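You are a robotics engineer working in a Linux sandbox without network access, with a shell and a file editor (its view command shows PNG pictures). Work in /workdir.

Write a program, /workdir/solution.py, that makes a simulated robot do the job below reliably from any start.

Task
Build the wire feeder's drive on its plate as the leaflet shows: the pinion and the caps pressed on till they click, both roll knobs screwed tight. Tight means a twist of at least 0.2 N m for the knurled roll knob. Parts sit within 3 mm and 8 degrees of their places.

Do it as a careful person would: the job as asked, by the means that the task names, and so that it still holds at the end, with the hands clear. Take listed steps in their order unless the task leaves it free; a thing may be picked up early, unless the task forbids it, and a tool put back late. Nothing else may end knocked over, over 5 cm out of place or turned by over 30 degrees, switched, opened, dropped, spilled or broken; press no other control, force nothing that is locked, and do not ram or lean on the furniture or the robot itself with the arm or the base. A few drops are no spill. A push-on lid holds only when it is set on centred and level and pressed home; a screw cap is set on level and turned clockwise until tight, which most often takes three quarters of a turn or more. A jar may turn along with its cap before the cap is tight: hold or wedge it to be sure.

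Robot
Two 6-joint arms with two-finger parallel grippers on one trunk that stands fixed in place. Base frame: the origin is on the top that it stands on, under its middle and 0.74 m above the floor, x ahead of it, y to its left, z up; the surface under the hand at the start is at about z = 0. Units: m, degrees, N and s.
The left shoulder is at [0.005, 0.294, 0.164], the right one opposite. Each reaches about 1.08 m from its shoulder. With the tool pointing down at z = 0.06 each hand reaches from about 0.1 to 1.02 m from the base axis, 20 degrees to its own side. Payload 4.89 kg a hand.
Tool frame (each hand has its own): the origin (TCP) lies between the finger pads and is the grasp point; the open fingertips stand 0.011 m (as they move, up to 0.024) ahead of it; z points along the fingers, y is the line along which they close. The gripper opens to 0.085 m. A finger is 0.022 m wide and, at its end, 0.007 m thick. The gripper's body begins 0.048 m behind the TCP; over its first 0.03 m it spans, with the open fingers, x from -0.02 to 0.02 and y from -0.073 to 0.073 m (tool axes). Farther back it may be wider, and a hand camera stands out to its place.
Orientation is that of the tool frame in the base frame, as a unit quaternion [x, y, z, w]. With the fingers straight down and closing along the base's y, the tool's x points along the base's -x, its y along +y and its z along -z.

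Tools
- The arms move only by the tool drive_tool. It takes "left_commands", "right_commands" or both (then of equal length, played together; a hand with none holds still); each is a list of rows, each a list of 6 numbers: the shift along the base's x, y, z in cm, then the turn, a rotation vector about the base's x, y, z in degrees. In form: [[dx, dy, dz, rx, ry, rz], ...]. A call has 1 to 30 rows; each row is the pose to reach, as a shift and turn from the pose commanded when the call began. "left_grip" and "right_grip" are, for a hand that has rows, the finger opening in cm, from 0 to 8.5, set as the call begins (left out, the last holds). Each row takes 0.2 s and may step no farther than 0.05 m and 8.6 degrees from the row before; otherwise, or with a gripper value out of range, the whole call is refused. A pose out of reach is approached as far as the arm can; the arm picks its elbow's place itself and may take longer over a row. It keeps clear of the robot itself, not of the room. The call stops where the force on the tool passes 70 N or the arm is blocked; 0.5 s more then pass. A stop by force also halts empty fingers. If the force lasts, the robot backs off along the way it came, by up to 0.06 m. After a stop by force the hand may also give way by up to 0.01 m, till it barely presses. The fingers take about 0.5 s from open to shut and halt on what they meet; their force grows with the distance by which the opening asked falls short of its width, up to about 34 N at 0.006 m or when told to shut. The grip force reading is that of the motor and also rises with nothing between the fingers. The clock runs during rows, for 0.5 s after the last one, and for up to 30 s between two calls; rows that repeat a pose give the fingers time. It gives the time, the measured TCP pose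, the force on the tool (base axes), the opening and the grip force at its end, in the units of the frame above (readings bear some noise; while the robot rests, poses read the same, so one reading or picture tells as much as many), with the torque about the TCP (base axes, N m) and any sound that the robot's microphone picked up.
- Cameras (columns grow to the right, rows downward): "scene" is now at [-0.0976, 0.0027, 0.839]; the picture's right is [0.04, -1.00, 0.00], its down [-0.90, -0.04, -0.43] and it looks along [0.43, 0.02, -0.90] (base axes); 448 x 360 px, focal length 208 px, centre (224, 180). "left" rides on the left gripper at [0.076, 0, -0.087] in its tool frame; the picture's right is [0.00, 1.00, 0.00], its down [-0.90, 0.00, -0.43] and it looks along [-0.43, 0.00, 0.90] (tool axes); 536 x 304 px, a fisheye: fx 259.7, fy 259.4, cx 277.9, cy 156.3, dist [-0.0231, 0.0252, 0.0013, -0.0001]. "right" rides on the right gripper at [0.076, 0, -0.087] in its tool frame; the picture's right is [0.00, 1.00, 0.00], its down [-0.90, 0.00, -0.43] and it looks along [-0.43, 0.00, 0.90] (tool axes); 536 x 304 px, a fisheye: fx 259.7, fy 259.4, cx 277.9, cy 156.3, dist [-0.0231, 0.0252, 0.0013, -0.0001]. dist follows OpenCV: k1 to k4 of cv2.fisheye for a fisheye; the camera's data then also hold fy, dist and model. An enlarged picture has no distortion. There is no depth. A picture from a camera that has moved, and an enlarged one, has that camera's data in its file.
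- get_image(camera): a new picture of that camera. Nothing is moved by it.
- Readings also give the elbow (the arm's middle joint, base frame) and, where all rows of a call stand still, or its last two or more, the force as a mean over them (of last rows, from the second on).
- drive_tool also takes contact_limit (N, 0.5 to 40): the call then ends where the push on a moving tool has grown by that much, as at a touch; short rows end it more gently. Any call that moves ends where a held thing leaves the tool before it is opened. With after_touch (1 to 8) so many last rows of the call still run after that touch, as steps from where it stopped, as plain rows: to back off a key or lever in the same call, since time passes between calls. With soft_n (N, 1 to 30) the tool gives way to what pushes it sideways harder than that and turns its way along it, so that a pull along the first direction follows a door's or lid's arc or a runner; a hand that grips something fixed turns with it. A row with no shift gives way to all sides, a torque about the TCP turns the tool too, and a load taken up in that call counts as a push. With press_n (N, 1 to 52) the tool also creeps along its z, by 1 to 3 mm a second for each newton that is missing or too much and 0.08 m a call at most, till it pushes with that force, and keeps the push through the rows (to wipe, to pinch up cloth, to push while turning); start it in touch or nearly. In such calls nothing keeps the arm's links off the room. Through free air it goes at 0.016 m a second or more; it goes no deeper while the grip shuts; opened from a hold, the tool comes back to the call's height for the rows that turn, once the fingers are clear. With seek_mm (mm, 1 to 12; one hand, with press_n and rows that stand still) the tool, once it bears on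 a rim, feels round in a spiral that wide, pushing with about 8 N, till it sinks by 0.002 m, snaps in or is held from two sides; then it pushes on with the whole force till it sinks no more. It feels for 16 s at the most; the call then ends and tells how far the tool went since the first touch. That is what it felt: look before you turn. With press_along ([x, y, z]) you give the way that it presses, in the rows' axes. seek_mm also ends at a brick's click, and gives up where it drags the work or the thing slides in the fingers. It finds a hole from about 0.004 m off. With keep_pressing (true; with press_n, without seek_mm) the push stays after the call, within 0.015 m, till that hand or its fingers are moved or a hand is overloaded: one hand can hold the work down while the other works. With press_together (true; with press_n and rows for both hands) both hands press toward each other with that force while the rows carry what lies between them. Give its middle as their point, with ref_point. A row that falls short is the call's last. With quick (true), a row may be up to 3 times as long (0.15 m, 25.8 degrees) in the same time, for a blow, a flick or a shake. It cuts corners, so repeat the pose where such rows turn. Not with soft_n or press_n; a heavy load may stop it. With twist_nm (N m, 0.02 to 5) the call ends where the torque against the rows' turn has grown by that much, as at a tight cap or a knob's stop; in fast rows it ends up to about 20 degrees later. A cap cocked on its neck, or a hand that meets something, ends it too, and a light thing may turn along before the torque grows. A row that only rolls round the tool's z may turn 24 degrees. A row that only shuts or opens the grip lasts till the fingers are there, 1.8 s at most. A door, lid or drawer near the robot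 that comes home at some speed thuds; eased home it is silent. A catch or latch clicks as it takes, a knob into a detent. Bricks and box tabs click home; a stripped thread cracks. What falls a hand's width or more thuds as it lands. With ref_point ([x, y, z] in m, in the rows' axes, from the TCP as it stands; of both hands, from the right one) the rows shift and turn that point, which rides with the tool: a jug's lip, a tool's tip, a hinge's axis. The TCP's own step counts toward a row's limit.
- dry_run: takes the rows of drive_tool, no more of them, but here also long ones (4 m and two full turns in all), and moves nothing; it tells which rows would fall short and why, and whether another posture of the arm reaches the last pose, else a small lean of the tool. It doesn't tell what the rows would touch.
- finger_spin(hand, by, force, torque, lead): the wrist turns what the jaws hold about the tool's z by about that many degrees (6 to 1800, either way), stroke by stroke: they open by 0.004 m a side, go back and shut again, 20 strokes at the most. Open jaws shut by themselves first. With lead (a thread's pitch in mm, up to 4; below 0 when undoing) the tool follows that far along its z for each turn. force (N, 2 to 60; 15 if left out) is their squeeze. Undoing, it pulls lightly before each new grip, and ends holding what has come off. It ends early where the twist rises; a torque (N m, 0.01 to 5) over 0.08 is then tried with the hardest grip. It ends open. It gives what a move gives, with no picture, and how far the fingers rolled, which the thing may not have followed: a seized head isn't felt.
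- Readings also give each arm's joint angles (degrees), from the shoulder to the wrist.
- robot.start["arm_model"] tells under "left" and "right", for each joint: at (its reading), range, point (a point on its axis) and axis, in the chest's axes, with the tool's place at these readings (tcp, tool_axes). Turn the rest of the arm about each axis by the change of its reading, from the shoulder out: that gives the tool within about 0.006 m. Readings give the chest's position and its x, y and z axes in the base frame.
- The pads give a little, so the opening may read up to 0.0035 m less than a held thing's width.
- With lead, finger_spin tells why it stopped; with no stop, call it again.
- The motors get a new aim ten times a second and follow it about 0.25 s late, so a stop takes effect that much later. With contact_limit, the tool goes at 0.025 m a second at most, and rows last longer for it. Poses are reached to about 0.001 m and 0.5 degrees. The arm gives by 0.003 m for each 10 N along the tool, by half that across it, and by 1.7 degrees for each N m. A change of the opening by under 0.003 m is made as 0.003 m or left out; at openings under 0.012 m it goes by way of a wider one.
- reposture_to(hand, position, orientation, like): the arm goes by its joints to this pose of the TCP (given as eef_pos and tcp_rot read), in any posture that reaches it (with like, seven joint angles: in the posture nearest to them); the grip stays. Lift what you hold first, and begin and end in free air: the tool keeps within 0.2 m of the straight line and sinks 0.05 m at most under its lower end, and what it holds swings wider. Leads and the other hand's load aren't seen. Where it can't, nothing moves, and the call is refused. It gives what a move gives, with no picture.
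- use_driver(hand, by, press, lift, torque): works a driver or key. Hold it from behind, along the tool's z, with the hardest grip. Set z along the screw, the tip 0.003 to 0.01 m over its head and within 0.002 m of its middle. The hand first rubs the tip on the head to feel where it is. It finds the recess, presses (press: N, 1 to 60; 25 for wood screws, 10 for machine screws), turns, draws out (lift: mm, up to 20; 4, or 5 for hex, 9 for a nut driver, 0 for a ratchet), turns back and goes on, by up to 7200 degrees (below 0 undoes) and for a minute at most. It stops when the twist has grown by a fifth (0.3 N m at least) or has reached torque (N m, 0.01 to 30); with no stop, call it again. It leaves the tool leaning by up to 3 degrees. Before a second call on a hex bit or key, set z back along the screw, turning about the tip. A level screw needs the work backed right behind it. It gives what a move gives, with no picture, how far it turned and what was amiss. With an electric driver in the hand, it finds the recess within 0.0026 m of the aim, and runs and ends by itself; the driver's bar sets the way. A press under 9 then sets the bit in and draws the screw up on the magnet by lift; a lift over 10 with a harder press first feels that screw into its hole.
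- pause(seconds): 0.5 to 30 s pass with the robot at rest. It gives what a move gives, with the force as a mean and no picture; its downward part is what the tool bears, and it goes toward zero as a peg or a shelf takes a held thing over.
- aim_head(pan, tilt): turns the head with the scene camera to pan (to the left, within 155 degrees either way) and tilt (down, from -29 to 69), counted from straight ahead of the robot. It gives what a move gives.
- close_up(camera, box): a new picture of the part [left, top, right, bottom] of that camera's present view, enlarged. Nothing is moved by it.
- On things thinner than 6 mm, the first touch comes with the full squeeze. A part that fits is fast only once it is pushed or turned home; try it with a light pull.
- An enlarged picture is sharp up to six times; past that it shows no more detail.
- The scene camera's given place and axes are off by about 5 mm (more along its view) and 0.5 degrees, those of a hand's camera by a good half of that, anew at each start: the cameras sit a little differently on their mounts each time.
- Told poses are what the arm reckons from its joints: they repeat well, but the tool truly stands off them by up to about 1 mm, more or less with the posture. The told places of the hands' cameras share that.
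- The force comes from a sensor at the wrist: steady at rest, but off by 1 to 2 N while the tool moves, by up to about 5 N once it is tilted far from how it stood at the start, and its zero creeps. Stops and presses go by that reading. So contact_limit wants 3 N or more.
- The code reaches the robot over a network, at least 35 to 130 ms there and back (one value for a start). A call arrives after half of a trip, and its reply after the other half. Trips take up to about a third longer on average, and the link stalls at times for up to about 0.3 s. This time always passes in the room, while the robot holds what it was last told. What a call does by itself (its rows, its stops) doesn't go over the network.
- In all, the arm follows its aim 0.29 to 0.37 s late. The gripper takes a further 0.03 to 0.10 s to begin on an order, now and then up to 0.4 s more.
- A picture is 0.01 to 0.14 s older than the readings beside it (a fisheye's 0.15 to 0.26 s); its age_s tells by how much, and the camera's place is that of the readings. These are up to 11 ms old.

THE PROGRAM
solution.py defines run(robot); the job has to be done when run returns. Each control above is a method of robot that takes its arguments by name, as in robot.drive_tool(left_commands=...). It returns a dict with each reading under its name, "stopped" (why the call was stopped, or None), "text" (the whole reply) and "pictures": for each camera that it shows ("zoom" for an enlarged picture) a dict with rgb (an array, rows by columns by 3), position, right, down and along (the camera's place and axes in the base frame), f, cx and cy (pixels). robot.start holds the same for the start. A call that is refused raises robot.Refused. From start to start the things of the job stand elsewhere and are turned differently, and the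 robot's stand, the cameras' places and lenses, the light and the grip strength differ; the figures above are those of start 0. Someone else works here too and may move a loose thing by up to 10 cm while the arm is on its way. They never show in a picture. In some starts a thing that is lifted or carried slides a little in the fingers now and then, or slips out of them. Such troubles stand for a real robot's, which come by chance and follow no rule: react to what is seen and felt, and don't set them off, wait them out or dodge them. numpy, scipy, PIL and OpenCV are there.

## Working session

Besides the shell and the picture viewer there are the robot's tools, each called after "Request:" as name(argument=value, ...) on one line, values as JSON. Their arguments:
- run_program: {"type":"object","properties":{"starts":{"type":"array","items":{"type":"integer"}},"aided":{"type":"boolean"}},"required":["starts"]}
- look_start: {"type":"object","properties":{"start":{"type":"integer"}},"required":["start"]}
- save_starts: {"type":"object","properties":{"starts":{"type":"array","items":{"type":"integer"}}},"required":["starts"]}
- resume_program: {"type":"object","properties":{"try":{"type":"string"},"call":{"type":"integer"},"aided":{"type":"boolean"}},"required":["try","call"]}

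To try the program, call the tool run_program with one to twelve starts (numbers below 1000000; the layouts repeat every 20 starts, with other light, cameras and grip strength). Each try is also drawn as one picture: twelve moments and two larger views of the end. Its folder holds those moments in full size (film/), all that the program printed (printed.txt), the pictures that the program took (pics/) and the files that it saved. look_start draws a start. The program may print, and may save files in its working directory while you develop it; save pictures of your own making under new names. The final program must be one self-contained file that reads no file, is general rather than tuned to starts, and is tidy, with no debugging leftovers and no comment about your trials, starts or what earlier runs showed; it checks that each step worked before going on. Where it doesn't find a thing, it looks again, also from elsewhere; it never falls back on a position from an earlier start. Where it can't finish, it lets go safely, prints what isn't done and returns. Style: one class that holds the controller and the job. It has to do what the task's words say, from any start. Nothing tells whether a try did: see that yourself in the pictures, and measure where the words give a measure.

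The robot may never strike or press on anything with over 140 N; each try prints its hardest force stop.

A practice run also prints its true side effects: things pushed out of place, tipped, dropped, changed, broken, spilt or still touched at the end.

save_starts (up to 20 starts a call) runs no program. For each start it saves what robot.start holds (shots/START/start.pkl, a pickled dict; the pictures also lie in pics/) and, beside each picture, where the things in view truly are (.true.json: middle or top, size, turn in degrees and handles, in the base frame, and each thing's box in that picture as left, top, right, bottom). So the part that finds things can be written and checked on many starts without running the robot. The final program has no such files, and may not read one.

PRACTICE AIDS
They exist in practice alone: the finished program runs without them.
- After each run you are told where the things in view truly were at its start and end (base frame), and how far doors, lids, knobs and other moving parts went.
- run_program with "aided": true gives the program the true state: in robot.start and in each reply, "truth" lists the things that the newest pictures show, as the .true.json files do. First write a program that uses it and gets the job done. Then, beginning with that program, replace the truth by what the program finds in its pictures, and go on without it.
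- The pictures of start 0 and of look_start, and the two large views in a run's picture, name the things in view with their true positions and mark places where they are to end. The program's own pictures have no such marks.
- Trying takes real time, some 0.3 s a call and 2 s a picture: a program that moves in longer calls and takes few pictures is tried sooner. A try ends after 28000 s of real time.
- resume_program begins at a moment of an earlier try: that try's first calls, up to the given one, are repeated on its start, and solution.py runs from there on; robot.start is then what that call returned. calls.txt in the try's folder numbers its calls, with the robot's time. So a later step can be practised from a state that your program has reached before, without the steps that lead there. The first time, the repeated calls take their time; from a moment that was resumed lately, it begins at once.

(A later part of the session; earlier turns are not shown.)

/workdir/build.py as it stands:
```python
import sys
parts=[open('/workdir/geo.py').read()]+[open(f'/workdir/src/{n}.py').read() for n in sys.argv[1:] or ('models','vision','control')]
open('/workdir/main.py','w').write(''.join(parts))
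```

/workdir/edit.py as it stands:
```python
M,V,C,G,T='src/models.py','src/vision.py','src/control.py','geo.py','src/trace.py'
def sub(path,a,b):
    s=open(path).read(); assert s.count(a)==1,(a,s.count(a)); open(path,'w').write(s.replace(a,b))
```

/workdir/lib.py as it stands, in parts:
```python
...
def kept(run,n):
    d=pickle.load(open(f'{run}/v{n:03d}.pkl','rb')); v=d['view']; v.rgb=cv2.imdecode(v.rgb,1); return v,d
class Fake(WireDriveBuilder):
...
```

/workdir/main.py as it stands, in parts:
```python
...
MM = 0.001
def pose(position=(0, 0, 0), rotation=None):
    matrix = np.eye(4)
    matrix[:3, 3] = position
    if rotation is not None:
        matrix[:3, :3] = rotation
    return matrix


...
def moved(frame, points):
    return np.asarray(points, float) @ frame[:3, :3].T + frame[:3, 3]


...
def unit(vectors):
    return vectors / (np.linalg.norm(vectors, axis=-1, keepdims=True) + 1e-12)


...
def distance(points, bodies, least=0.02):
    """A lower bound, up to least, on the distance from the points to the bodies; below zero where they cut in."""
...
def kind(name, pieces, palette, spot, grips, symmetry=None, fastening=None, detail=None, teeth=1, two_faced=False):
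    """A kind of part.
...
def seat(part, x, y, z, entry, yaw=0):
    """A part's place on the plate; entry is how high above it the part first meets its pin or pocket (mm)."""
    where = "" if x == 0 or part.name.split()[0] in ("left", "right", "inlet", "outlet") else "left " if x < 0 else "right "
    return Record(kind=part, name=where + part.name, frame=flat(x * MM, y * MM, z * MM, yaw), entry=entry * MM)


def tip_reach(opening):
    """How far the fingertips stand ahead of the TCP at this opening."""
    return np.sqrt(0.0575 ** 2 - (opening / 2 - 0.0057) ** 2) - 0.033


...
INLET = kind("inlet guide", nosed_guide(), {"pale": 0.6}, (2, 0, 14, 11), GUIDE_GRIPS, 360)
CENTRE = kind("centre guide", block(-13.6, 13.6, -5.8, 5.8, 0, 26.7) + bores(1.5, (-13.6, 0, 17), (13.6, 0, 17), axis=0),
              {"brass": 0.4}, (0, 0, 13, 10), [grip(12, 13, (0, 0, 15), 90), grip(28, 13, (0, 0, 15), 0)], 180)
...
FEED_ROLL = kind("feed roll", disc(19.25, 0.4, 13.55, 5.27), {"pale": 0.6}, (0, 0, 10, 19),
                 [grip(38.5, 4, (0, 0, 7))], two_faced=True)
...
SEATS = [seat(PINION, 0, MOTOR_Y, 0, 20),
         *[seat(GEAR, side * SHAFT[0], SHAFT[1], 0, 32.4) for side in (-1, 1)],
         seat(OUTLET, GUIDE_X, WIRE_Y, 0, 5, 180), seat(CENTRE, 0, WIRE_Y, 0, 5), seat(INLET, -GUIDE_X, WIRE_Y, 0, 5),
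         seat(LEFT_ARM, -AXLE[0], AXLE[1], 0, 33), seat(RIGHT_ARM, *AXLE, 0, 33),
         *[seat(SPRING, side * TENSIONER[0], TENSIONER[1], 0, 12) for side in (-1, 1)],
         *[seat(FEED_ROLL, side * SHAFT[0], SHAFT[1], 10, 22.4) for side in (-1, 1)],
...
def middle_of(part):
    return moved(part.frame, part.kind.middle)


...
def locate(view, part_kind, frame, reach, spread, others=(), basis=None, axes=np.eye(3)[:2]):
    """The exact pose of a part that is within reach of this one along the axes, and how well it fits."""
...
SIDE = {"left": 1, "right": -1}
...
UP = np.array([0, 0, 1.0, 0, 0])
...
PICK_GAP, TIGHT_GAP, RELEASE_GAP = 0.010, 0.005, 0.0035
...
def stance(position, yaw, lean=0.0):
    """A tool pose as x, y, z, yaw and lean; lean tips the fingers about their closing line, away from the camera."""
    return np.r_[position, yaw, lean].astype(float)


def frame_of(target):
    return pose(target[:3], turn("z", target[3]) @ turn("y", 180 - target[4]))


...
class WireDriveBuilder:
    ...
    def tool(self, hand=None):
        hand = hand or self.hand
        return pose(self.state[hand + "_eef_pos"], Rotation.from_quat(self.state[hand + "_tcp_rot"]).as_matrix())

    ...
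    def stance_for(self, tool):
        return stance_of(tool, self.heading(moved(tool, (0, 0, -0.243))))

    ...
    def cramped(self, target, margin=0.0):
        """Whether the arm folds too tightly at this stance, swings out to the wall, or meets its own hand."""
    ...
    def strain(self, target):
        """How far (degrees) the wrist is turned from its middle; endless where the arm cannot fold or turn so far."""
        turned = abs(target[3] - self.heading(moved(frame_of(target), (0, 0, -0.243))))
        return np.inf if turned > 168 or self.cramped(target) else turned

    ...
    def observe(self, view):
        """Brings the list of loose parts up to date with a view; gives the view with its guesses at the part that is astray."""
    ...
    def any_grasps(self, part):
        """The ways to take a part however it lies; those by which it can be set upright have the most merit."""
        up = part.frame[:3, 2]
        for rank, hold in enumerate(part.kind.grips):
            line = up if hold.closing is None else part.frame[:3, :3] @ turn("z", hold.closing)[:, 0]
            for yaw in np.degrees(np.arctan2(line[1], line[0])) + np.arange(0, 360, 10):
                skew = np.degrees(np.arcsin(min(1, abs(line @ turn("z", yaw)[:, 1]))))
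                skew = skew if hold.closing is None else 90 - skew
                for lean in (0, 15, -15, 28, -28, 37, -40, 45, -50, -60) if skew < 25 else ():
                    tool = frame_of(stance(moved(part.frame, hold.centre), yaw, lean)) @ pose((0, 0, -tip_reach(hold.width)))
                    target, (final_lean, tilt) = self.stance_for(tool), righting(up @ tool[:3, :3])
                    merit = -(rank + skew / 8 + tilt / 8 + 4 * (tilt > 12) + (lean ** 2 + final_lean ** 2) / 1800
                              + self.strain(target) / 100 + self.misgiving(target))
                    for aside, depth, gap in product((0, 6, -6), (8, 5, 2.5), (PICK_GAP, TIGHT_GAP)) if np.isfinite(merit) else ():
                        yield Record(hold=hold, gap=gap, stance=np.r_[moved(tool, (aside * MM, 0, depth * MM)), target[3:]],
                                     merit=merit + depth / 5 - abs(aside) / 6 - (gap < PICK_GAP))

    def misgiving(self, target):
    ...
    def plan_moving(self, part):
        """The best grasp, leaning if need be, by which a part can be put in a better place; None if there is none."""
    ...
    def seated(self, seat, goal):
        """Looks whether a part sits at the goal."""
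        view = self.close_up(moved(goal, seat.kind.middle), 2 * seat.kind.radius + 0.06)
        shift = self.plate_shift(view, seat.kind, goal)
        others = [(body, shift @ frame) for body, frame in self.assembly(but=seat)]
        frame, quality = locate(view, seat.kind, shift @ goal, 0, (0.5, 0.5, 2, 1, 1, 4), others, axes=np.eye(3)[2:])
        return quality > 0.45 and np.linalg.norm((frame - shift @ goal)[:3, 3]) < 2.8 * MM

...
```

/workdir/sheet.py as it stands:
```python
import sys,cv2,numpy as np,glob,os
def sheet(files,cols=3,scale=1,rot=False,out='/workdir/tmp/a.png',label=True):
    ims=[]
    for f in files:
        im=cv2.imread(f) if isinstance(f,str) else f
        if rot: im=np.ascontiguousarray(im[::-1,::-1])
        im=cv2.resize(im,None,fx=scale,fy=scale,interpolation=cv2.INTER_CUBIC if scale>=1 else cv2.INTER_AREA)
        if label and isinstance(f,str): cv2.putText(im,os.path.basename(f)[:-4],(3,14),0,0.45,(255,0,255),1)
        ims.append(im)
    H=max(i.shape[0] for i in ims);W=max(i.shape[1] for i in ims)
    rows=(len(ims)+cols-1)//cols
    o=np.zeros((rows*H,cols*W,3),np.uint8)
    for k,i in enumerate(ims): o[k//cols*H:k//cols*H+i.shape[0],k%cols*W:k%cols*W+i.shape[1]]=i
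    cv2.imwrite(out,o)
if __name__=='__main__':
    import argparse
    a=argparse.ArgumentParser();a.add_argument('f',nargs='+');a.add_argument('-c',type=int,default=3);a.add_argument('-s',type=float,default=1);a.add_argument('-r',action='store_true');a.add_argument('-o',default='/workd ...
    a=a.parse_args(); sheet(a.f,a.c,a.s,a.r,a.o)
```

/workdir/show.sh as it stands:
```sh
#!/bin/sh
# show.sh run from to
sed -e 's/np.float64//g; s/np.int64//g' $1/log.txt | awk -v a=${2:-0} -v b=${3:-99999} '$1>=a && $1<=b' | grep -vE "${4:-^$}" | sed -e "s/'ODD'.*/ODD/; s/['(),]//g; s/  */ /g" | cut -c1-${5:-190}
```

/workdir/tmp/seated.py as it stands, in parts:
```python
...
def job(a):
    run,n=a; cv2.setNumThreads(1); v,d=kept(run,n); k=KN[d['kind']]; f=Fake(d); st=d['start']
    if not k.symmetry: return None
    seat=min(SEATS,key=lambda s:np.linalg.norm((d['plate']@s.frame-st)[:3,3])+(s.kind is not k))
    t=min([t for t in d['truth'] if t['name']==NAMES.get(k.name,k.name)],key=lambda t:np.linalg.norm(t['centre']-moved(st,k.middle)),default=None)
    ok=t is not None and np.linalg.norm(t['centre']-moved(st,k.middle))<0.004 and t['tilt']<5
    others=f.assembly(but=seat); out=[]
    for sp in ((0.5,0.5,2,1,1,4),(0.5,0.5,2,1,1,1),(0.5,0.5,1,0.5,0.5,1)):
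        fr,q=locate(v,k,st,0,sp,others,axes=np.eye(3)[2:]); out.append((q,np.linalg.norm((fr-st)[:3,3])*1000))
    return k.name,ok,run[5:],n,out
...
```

View /workdir/tmp/a.png

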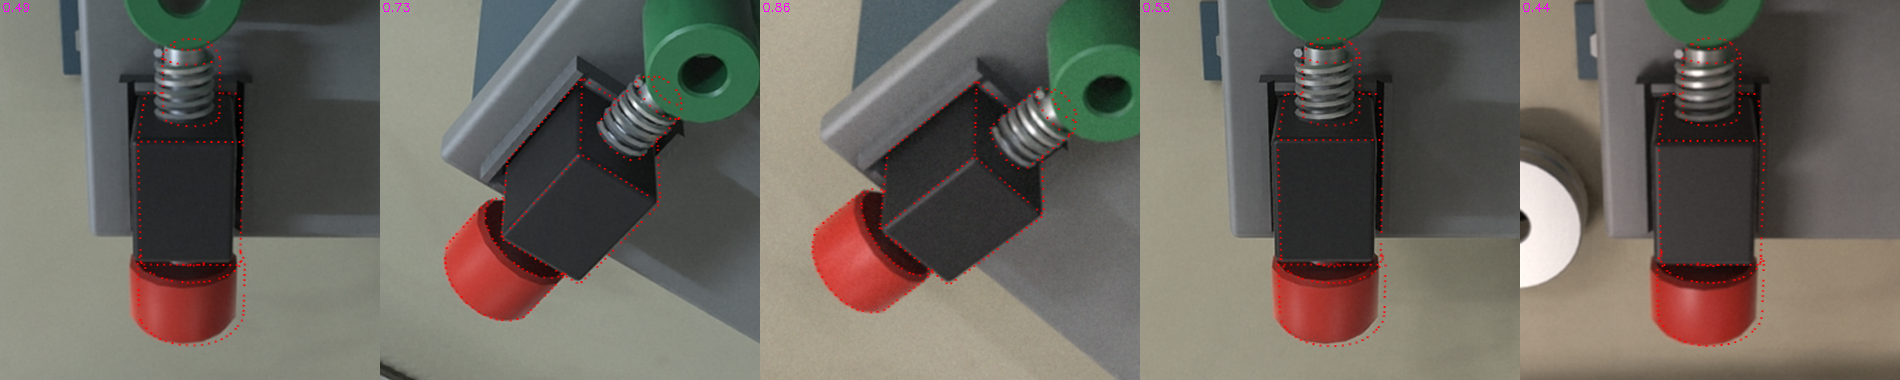

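```bash
cd /workdir && sed -i 's/for sp in ((0.5,0.5,2,1,1,4),(0.5,0.5,2,1,1,1),(0.5,0.5,1,0.5,0.5,1)):/for sp in ((0.5,0.5,2,1,1,4),(0.5,0.5,2,1,1,1),(0.5,0.5,1,0.5,0.5,1)):/; s/axes=np.eye(3)\[2:\]/axes=np.array([v.frame[:3,0],(0,0,1)])/' tmp/seated.py && python tmp/seated.py
```

```text
inlet guide         True 32 [0.79, 0.82, 0.82, 0.83, 1.4] [0.79, 0.82, 0.83, 0.84, 1.4] [0.82, 0.83, 0.84, 0.84, 1.4]
centre guide        True 31 [0.75, 0.83, 0.87, 0.89, 2.0] [0.75, 0.81, 0.82, 0.89, 1.9] [0.73, 0.81, 0.85, 0.88, 1.9]
centre guide        False 12 [0.38, 0.38, 0.42, 2.5] [0.36, 0.39, 0.4, 2.7] [0.34, 0.39, 0.4, 2.5]
outlet guide        True 34 [0.66, 0.78, 0.8, 0.81, 2.5] [0.66, 0.8, 0.81, 0.81, 2.5] [0.66, 0.67, 0.79, 0.79, 2.3]
outlet guide        False 12 [0.32, 0.33, 0.35, 2.5] [0.31, 0.32, 0.34, 2.5] [0.3, 0.32, 0.35, 2.5]
left pressure arm   True 14 [0.68, 0.69, 0.69, 0.7, 0.8] [0.68, 0.69, 0.7, 0.7, 0.8] [0.68, 0.7, 0.7, 0.7, 1.0]
right pressure arm  True 14 [0.69, 0.69, 0.72, 0.72, 1.0] [0.68, 0.69, 0.72, 0.72, 0.8] [0.68, 0.69, 0.71, 0.72, 0.8]
spring tensioner    True 62 [0.79, 0.79, 0.8, 0.81, 2.3] [0.73, 0.8, 0.8, 0.8, 2.3] [0.73, 0.8, 0.81, 0.81, 2.3]
spring tensioner    False 4 [0.23, 0.27, 0.52, 2.4] [0.24, 0.31, 0.38, 2.8] [0.23, 0.31, 0.39, 2.4]
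```

```bash
cd /workdir && python - <<'E'
from edit import *
sub(C,'''        frame, quality = locate(view, seat.kind, shift @ goal, 0, (0.5, 0.5, 2, 1, 1, 4), others, axes=np.eye(3)[2:])
        return quality > 0.45 and''','''        spread, axes = (0.5, 0.5, 2, 1, 1, 1 if seat.kind.symmetry else 4), np.array([view.frame[:3, 0], UP[:3]])
        frame, quality = locate(view, seat.kind, shift @ goal, 0, spread, others, axes=axes)
        return quality > 0.5 and''')
E
python build.py; for s in 122 111 109; do ./show.sh runs/029_start$s 0 9999 "reaches|!! (call|travel)" 170 | grep -B7 -m1 "plan_moving none" | cut -c1-170; done
```

```text
1190.8 1588 observe o148 7 guesses [0.65 0.62 0.62 0.61] ODD
1190.8 1588 look_at right [306.0 -86.5 85.7] [272.3 -10.0 246.8 -66.2 12.0] True cpu 7.9
1190.8 1594 locate tell_up o149 q 0.97 shift [0.5 -0.6 0.0] yaw -0.2 tilt 89.8 truth [0.4 0.1 0.3] 91 -1.0
1190.8 1594 tell_up centre guide [306.0 -86.5 85.7] tilt 89.8 score 0.76 truth [1.0 -0.5 0.3] 91 -1.1 cpu 8.0
1190.8 1594 examine centre guide [306.0 -86.5 85.7] tilt 89.8 score 0.76 truth [1.0 -0.5 0.3] 91 -1.1 cpu 20.7
1190.8 1594 find centre guide [306.0 -86.5 85.7] tilt 89.8 score 0.76 truth [1.0 -0.5 0.3] 91 -1.1 cpu 26.4
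1190.8 1594 plan_fitting none
1190.8 1594 plan_moving none
 991.1 1331 observe o124 7 guesses [0.35 0.32 0.32 0.31] ODD
 991.1 1331 look_at right [299.7 -1.3 79.6] [222.0 -29.8 247.1 20.3 11.9] True cpu 7.3
 991.1 1337 locate tell_up o125 q 0.72 shift [-0.5 -0.2 -0.0] yaw 0.4 tilt 72.2 truth [0.8 0.5 -0.6] 79 -86.5
 991.1 1337 tell_up centre guide [299.7 -1.3 79.6] tilt 78.6 score 0.48 truth [0.3 0.3 -0.6] 79 0.2 cpu 17.2
 991.1 1337 examine centre guide [299.7 -1.3 79.6] tilt 78.6 score 0.48 truth [0.3 0.3 -0.6] 79 0.2 cpu 30.6
 991.1 1337 find centre guide [299.7 -1.3 79.6] tilt 78.6 score 0.48 truth [0.3 0.3 -0.6] 79 0.2 cpu 36.5
 991.1 1337 plan_fitting none
 991.1 1343 plan_moving none cpu 4.9
1376.6 1754 observe o172 7 guesses [0.68 0.62 0.59 0.58] ODD
1376.6 1754 look_at right [480.9 -319.8 9.7] [505.6 -239.9 160.6 -106.5 12.1] True cpu 4.9
1376.6 1757 locate tell_up o173 q 0.39 shift [2.1 0.0 0.0] yaw -0.9 tilt 85.3 truth [-1.1 2.5 -3.7] 90 4.3
1376.6 1757 tell_up centre guide [480.9 -319.8 9.7] tilt 85.4 score 0.63 truth [1.1 2.8 -3.7] 90 3.3 cpu 13.7
1376.6 1757 examine centre guide [480.9 -319.8 9.7] tilt 85.4 score 0.63 truth [1.1 2.8 -3.7] 90 3.3 cpu 20.9
1376.6 1757 find centre guide [480.9 -319.8 9.7] tilt 85.4 score 0.63 truth [1.1 2.8 -3.7] 90 3.3 cpu 20.9
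1376.6 1757 plan_fitting none
1376.6 1757 plan_moving none
```

```bash
cd /workdir && rm -f tmp/a.png && python - <<'E'
import cv2,numpy as np,glob
ims=[cv2.resize(cv2.imread(glob.glob('runs/029_start%d/o%03d_*.jpg'%a)[0]),(420,420)) for a in ((122,149),(111,125),(109,173),(109,172))]
cv2.imwrite('tmp/a.png',np.hstack(ims))
E
./show.sh runs/029_start109 1200 1810 "reaches|!! (call|travel)|observe|look_at|tell_up |find " 150
```

```text
1200.0 1538 locate seated o150 q 0.88 shift [0.2 -0.2 -0.4] yaw -0.5 tilt 0.3 truth [-1.6 0.4 -0.2] 0 0.5
1200.0 1538 seated True
1200.0 1538 inspect False cpu 10.5
1202.8 1539 SEAT 4 centre guide
1207.9 1567 survey 7 [] cpu 14.8
1250.4 1624 examine centre guide [328.9 2.0 81.3] tilt 90.4 score 0.66 truth [-0.9 1.0 -1.3] 90 63.2 cpu 22.9
1250.4 1624 plan_fitting none
1250.4 1628 plan_moving [328.1 -10.0 100.7 86.0 28.0] -4.5 0.012 0.005
1263.4 1632 locate pick o159 q 0.78 shift [0.7 -0.9 -0.1] yaw -0.9 tilt 90.1 truth [-1.4 2.0 -1.3] 90 42.3
1268.3 1636 feel_down -0.8 0.0168
1272.8 1640 pick 0.0119
1272.8 1642 spare_place [469.7 -343.9 25.0 -20.0 -62.5] 0.1
1283.4 1652 feel_down 6.7 0.0119
1286.5 1655 set_aside [469.8 -343.9 71.9 -20.2 -62.3]
1308.3 1686 examine centre guide [451.3 -337.4 13.4] tilt 0.0 score 0.65 truth [-1.3 1.4 0.7] 0 -179.6 cpu 12.0
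1308.3 1687 plan_fitting [451.3 -337.4 37.5 -20.4 0.0] 3.9 0.012
1316.7 1689 locate pick o164 q 0.82 shift [0.1 -0.3 -0.0] yaw 0.2 tilt 0.0 truth [-1.4 1.7 0.7] 0 -179.8
1322.4 1692 feel_down -0.6 0.0224
1325.3 1694 !! pick RuntimeError it slipped out of the fingers
1328.2 1695 let_go 
1331.7 1702 recover cpu 3.2
1376.6 1757 examine centre guide [480.9 -319.8 9.7] tilt 85.4 score 0.63 truth [1.1 2.8 -3.7] 90 3.3 cpu 20.9
1376.6 1757 plan_fitting none
1376.6 1757 plan_moving none
1386.9 1760 plan_moving none
1389.6 1762 let_go 
1392.7 1770 recover cpu 3.5
1484.4 1899 examine centre guide [483.4 -317.2 4.2] tilt 86.4 score 0.82 truth [-1.4 0.2 1.8] 90 -179.8 cpu 15.0
1484.4 1899 survey 7 [] cpu 59.5
1512.2 1938 examine centre guide [483.0 -318.0 6.9] tilt 92.8 score 0.61 truth [-1.0 1.0 -0.9] 90 179.9 cpu 12.7
1512.2 1938 plan_fitting none
1512.2 1939 plan_moving [493.6 -320.5 27.0 -12.9 -40.0] -5.0 0.028 0.01
1523.7 1947 locate pick o193 q 0.87 shift [-0.5 0.0 -0.1] yaw 0.3 tilt 93.0 truth [-0.6 1.0 -0.8] 90 179.6
1529.3 1952 feel_down -0.6 0.038
1533.8 1957 pick 0.0281
1533.8 1959 spare_place [452.1 -326.6 27.1 -20.0 45.0] 7.8
1542.4 1968 feel_down 5.4 0.0281
1545.5 1970 set_aside [451.8 -326.6 72.6 -19.9 45.0]
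1565.7 2006 examine centre guide [471.1 -334.1 13.4] tilt 0.0 score 0.75 truth [-1.1 1.1 0.6] 0 -0.5 cpu 10.3
1565.7 2006 plan_fitting [471.1 -334.1 37.5 70.5 0.0] 3.2 0.012
1573.3 2011 locate pick o198 q 0.95 shift [-0.2 0.2 0.0] yaw -0.3 tilt 0.0 truth [-0.9 0.9 0.6] 0 -0.2
1579.0 2015 feel_down -1.2 0.0215
1582.0 2017 !! pick RuntimeError it slipped out of the fingers
1584.9 2019 let_go 
1589.2 2029 recover cpu 3.5
1617.9 2065 examine centre guide [498.0 -279.7 6.7] tilt 92.0 score 0.87 truth [-1.0 1.7 -0.7] 90 -179.5 cpu 11.6
1617.9 2065 plan_fitting none
1617.9 2069 plan_moving [504.1 -275.8 27.3 32.5 -15.0] -10.5 0.028 0.01 cpu 1.8
1629.8 2075 locate pick o204 q 0.80 shift [-0.2 -0.4 0.3] yaw 0.5 tilt 93.2 truth [-0.7 2.0 -0.7] 90 -180.0
1634.8 2079 feel_down -1.1 0.0383
1639.2 2084 pick 0.0281
1639.2 2085 spare_place [457.4 -327.6 31.2 -20.0 45.0] 33.3
1647.8 2093 feel_down 5.4 0.0281
1650.8 2094 set_aside [456.9 -327.5 76.3 -20.0 45.5]
1675.4 2135 examine centre guide [484.1 -337.1 5.4] tilt 82.8 score 0.78 truth [-1.1 1.1 0.6] 90 -179.0 cpu 11.8
1675.4 2135 plan_fitting none
1675.4 2137 plan_moving [494.2 -341.0 25.8 -21.0 -40.0] -4.8 0.028 0.01
1687.0 2143 locate pick o209 q 0.77 shift [-0.9 0.0 0.1] yaw 1.1 tilt 83.4 truth [-0.3 0.9 0.7] 90 179.9
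1692.7 2147 feel_down -0.9 0.0376
1697.2 2152 pick 0.0281
1697.2 2153 spare_place [477.6 -351.9 26.9 -20.0 43.7] 0.4
1705.6 2160 feel_down 6.2 0.0281
1708.7 2162 set_aside [477.4 -352.1 72.6 -19.9 43.3]
1732.9 2196 examine centre guide [495.0 -358.3 13.4] tilt 0.0 score 0.77 truth [-1.0 1.3 0.6] 0 179.5 cpu 10.8
1732.9 2196 plan_fitting [495.0 -358.3 37.5 70.5 0.0] 3.2 0.012
1746.1 2203 locate pick o214 q 0.95 shift [-0.4 -0.1 0.0] yaw -0.3 tilt 0.0 truth [-0.5 1.4 0.6] 0 179.8
1751.8 2207 feel_down -0.7 0.0221
1754.9 2210 pick 0.0119
1762.0 2219 locate aim o215 q 0.77 shift [-0.1 -0.0 -0.4] yaw -0.0 tilt 0.4 truth [-1.5 0.6 0.6] 1 -179.5
1762.0 2219 aim [310.6 -0.8 104.3 90.0 0.1] 3.3
1767.8 2224 feel_down -0.6 0.0119
1772.0 2228 locate seated o216 q 0.67 shift [-0.1 -0.1 -1.8] yaw 0.3 tilt 0.2 truth [-0.9 1.0 1.8] 0 179.7
1772.0 2228 seated True
1781.8 2239 locate seated o218 q 0.95 shift [-0.1 -0.1 0.9] yaw 0.3 tilt 0.2 truth [-0.2 -0.6 -0.6] 0 -0.4
1781.8 2239 seated True
1786.8 2247 locate seated o220 q 0.83 shift [0.3 0.3 0.4] yaw 0.6 tilt 0.4 truth [-0.5 -0.6 -0.0] 0 -0.7
1786.8 2247 seated True
1797.9 2258 locate seated o222 q 0.69 shift [0.0 -0.0 1.1] yaw -2.1 tilt 0.1 truth [-0.9 0.2 -1.8] 0 2.1
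1797.9 2258 seated True
1802.7 2264 locate seated o224 q 0.73 shift [0.2 -0.1 0.0] yaw -0.3 tilt 0.2 truth [-1.3 0.4 -0.6] 0 0.3
1802.7 2264 seated True
1807.8 2271 locate seated o226 q 0.89 shift [-0.0 -0.2 -0.7] yaw 1.1 tilt 0.4 truth [-0.9 1.0 0.7] 0 -1.1
1807.8 2271 seated True
1807.8 2271 inspect True cpu 8.1
```

View /workdir/tmp/a.png

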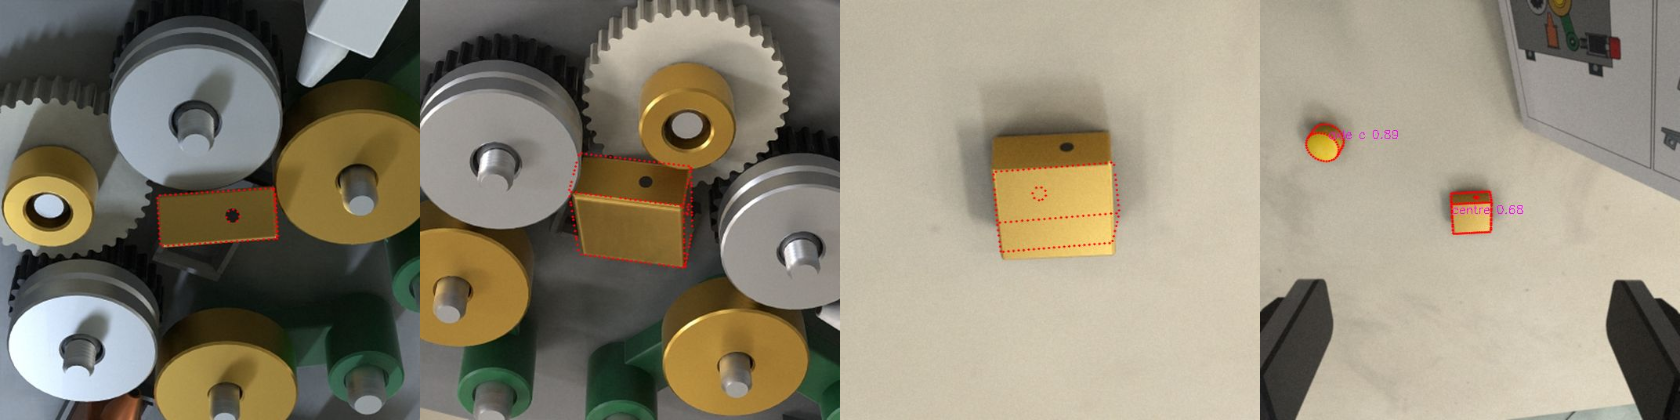

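```bash
cd /workdir && python - <<'E'
from edit import *
sub(C,'''                    for aside, depth, gap in product((0, 6, -6), (8, 5, 2.5), (PICK_GAP, TIGHT_GAP)) if np.isfinite(merit) else ():
                        yield Record(hold=hold, gap=gap, stance=np.r_[moved(tool, (aside * MM, 0, depth * MM)), target[3:]],
                                     merit=merit + depth / 5 - abs(aside) / 6 - (gap < PICK_GAP))
''','''                    for aside, depth in product((0, 6, -6), (8, 5, 2.5, -3, -7)) if np.isfinite(merit) else ():
                        place = moved(tool, (aside * MM, 0, depth * MM))
                        pinched = place + tool[:3, 2] * (tip_reach(hold.width) - 0.004)
                        if depth > 0 or hold.closing is not None and distance([pinched], [(part.kind.body, part.frame)]) < 0:
                            for gap in (PICK_GAP, TIGHT_GAP):
                                yield Record(hold=hold, gap=gap, stance=np.r_[place, target[3:]],
                                             merit=merit + depth / 5 - 8 * (depth < 0) - abs(aside) / 6 - (gap < PICK_GAP))
''')
E
python build.py; cat > tmp/nook.py <<'E'
from lib import *
for run,n,k in (('runs/029_start122',149,CENTRE),('runs/029_start111',125,CENTRE),('runs/022_start17',113,FEED_ROLL)):
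    v,d=kept(run,n); f=Fake(d)
    if k is CENTRE: f.fitted=[s for s in SEATS[:14] if s.kind is not CENTRE]; fr=d['out']
    else:
        c=f.observe(v); t=np.array((0.311,0.056,0.088)); fr=min(c.guesses,key=lambda g:np.linalg.norm(np.cross(middle_of(g)-t,unit(middle_of(g)-c.frame[:3,3])))//0.008-g.score).frame
        fr=pose(t-moved(fr,k.middle))@fr; f.fitted=[s for s in f.fitted if s.kind is not INLET]
    f.reaches=lambda *a:True; f.loose=[]
    for f.hand in SIDE:
        t=time.time(); g=f.plan_moving(Record(kind=k,frame=fr)); print(run,f.hand,g and ((g.stance*(1000,1000,1000,1,1)).round(),round(g.merit,1),g.hold.width),round(time.time()-t,1))
E
python tmp/nook.py
```

```text
runs/029_start122 left None 0.0
runs/029_start122 right None 0.0
runs/029_start111 left None 9.2
runs/029_start111 right None 8.0
runs/022_start17 left (array([324.,  64.,  97.,  32., -60.]), np.float64(-12.5), 0.0385) 5.1
runs/022_start17 right (array([324.,  64.,  97.,  32., -60.]), np.float64(-12.2), 0.0385) 3.9
```

```bash
cd /workdir && cat > tmp/nook2.py <<'E'
from lib import *
v,d=kept('runs/029_start122',149); f=Fake(d); k=CENTRE; fr=d['out']; f.fitted=[s for s in SEATS[:14] if s.kind is not CENTRE]
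print(fr.round(3), d['plate'].round(3))
f.hand='right'
p=Record(kind=k,frame=fr); G=list(f.any_grasps(p)); print(len(G))
t=f.stance_for(frame_of(stance(middle_of(p),20,0))); print(t,f.strain(t),f.cramped(t))
E
python tmp/nook2.py
```

```text
[[-0.302  0.373  0.877  0.295]
 [ 0.545 -0.687  0.48  -0.094]
 [ 0.782  0.623  0.004  0.086]
 [ 0.     0.     0.     1.   ]] [[ 0.002  1.     0.001  0.318]
 [-1.     0.002  0.002 -0.099]
 [ 0.002 -0.001  1.     0.066]
 [ 0.     0.     0.     1.   ]]
0
[ 3.06561911e-01 -8.71040991e-02  8.57085692e-02  2.00000000e+01
  7.01670930e-15] 14.601473944767413 False
```

```bash
cd /workdir && ls && ls runs | tail -8 && wc -l src/*.py geo.py main.py
```

```text
__pycache__
build.py
cal.py
data.py
dev.py
dry.py
edit.py
geo.py
lib.py
m_parts.py
m_plate.py
m_plate2.py
main.py
measure.py
mkdev.py
old
pics
runs
sheet.py
shots
show.sh
solution.py
src
start0
tmp
028_start107
028_start108
028_start119
028_start122
029_start109
029_start111
029_start112
029_start122
   835 src/control.py
   197 src/models.py
   127 src/trace.py
   250 src/vision.py
   348 geo.py
  1630 main.py
  3387 total
```

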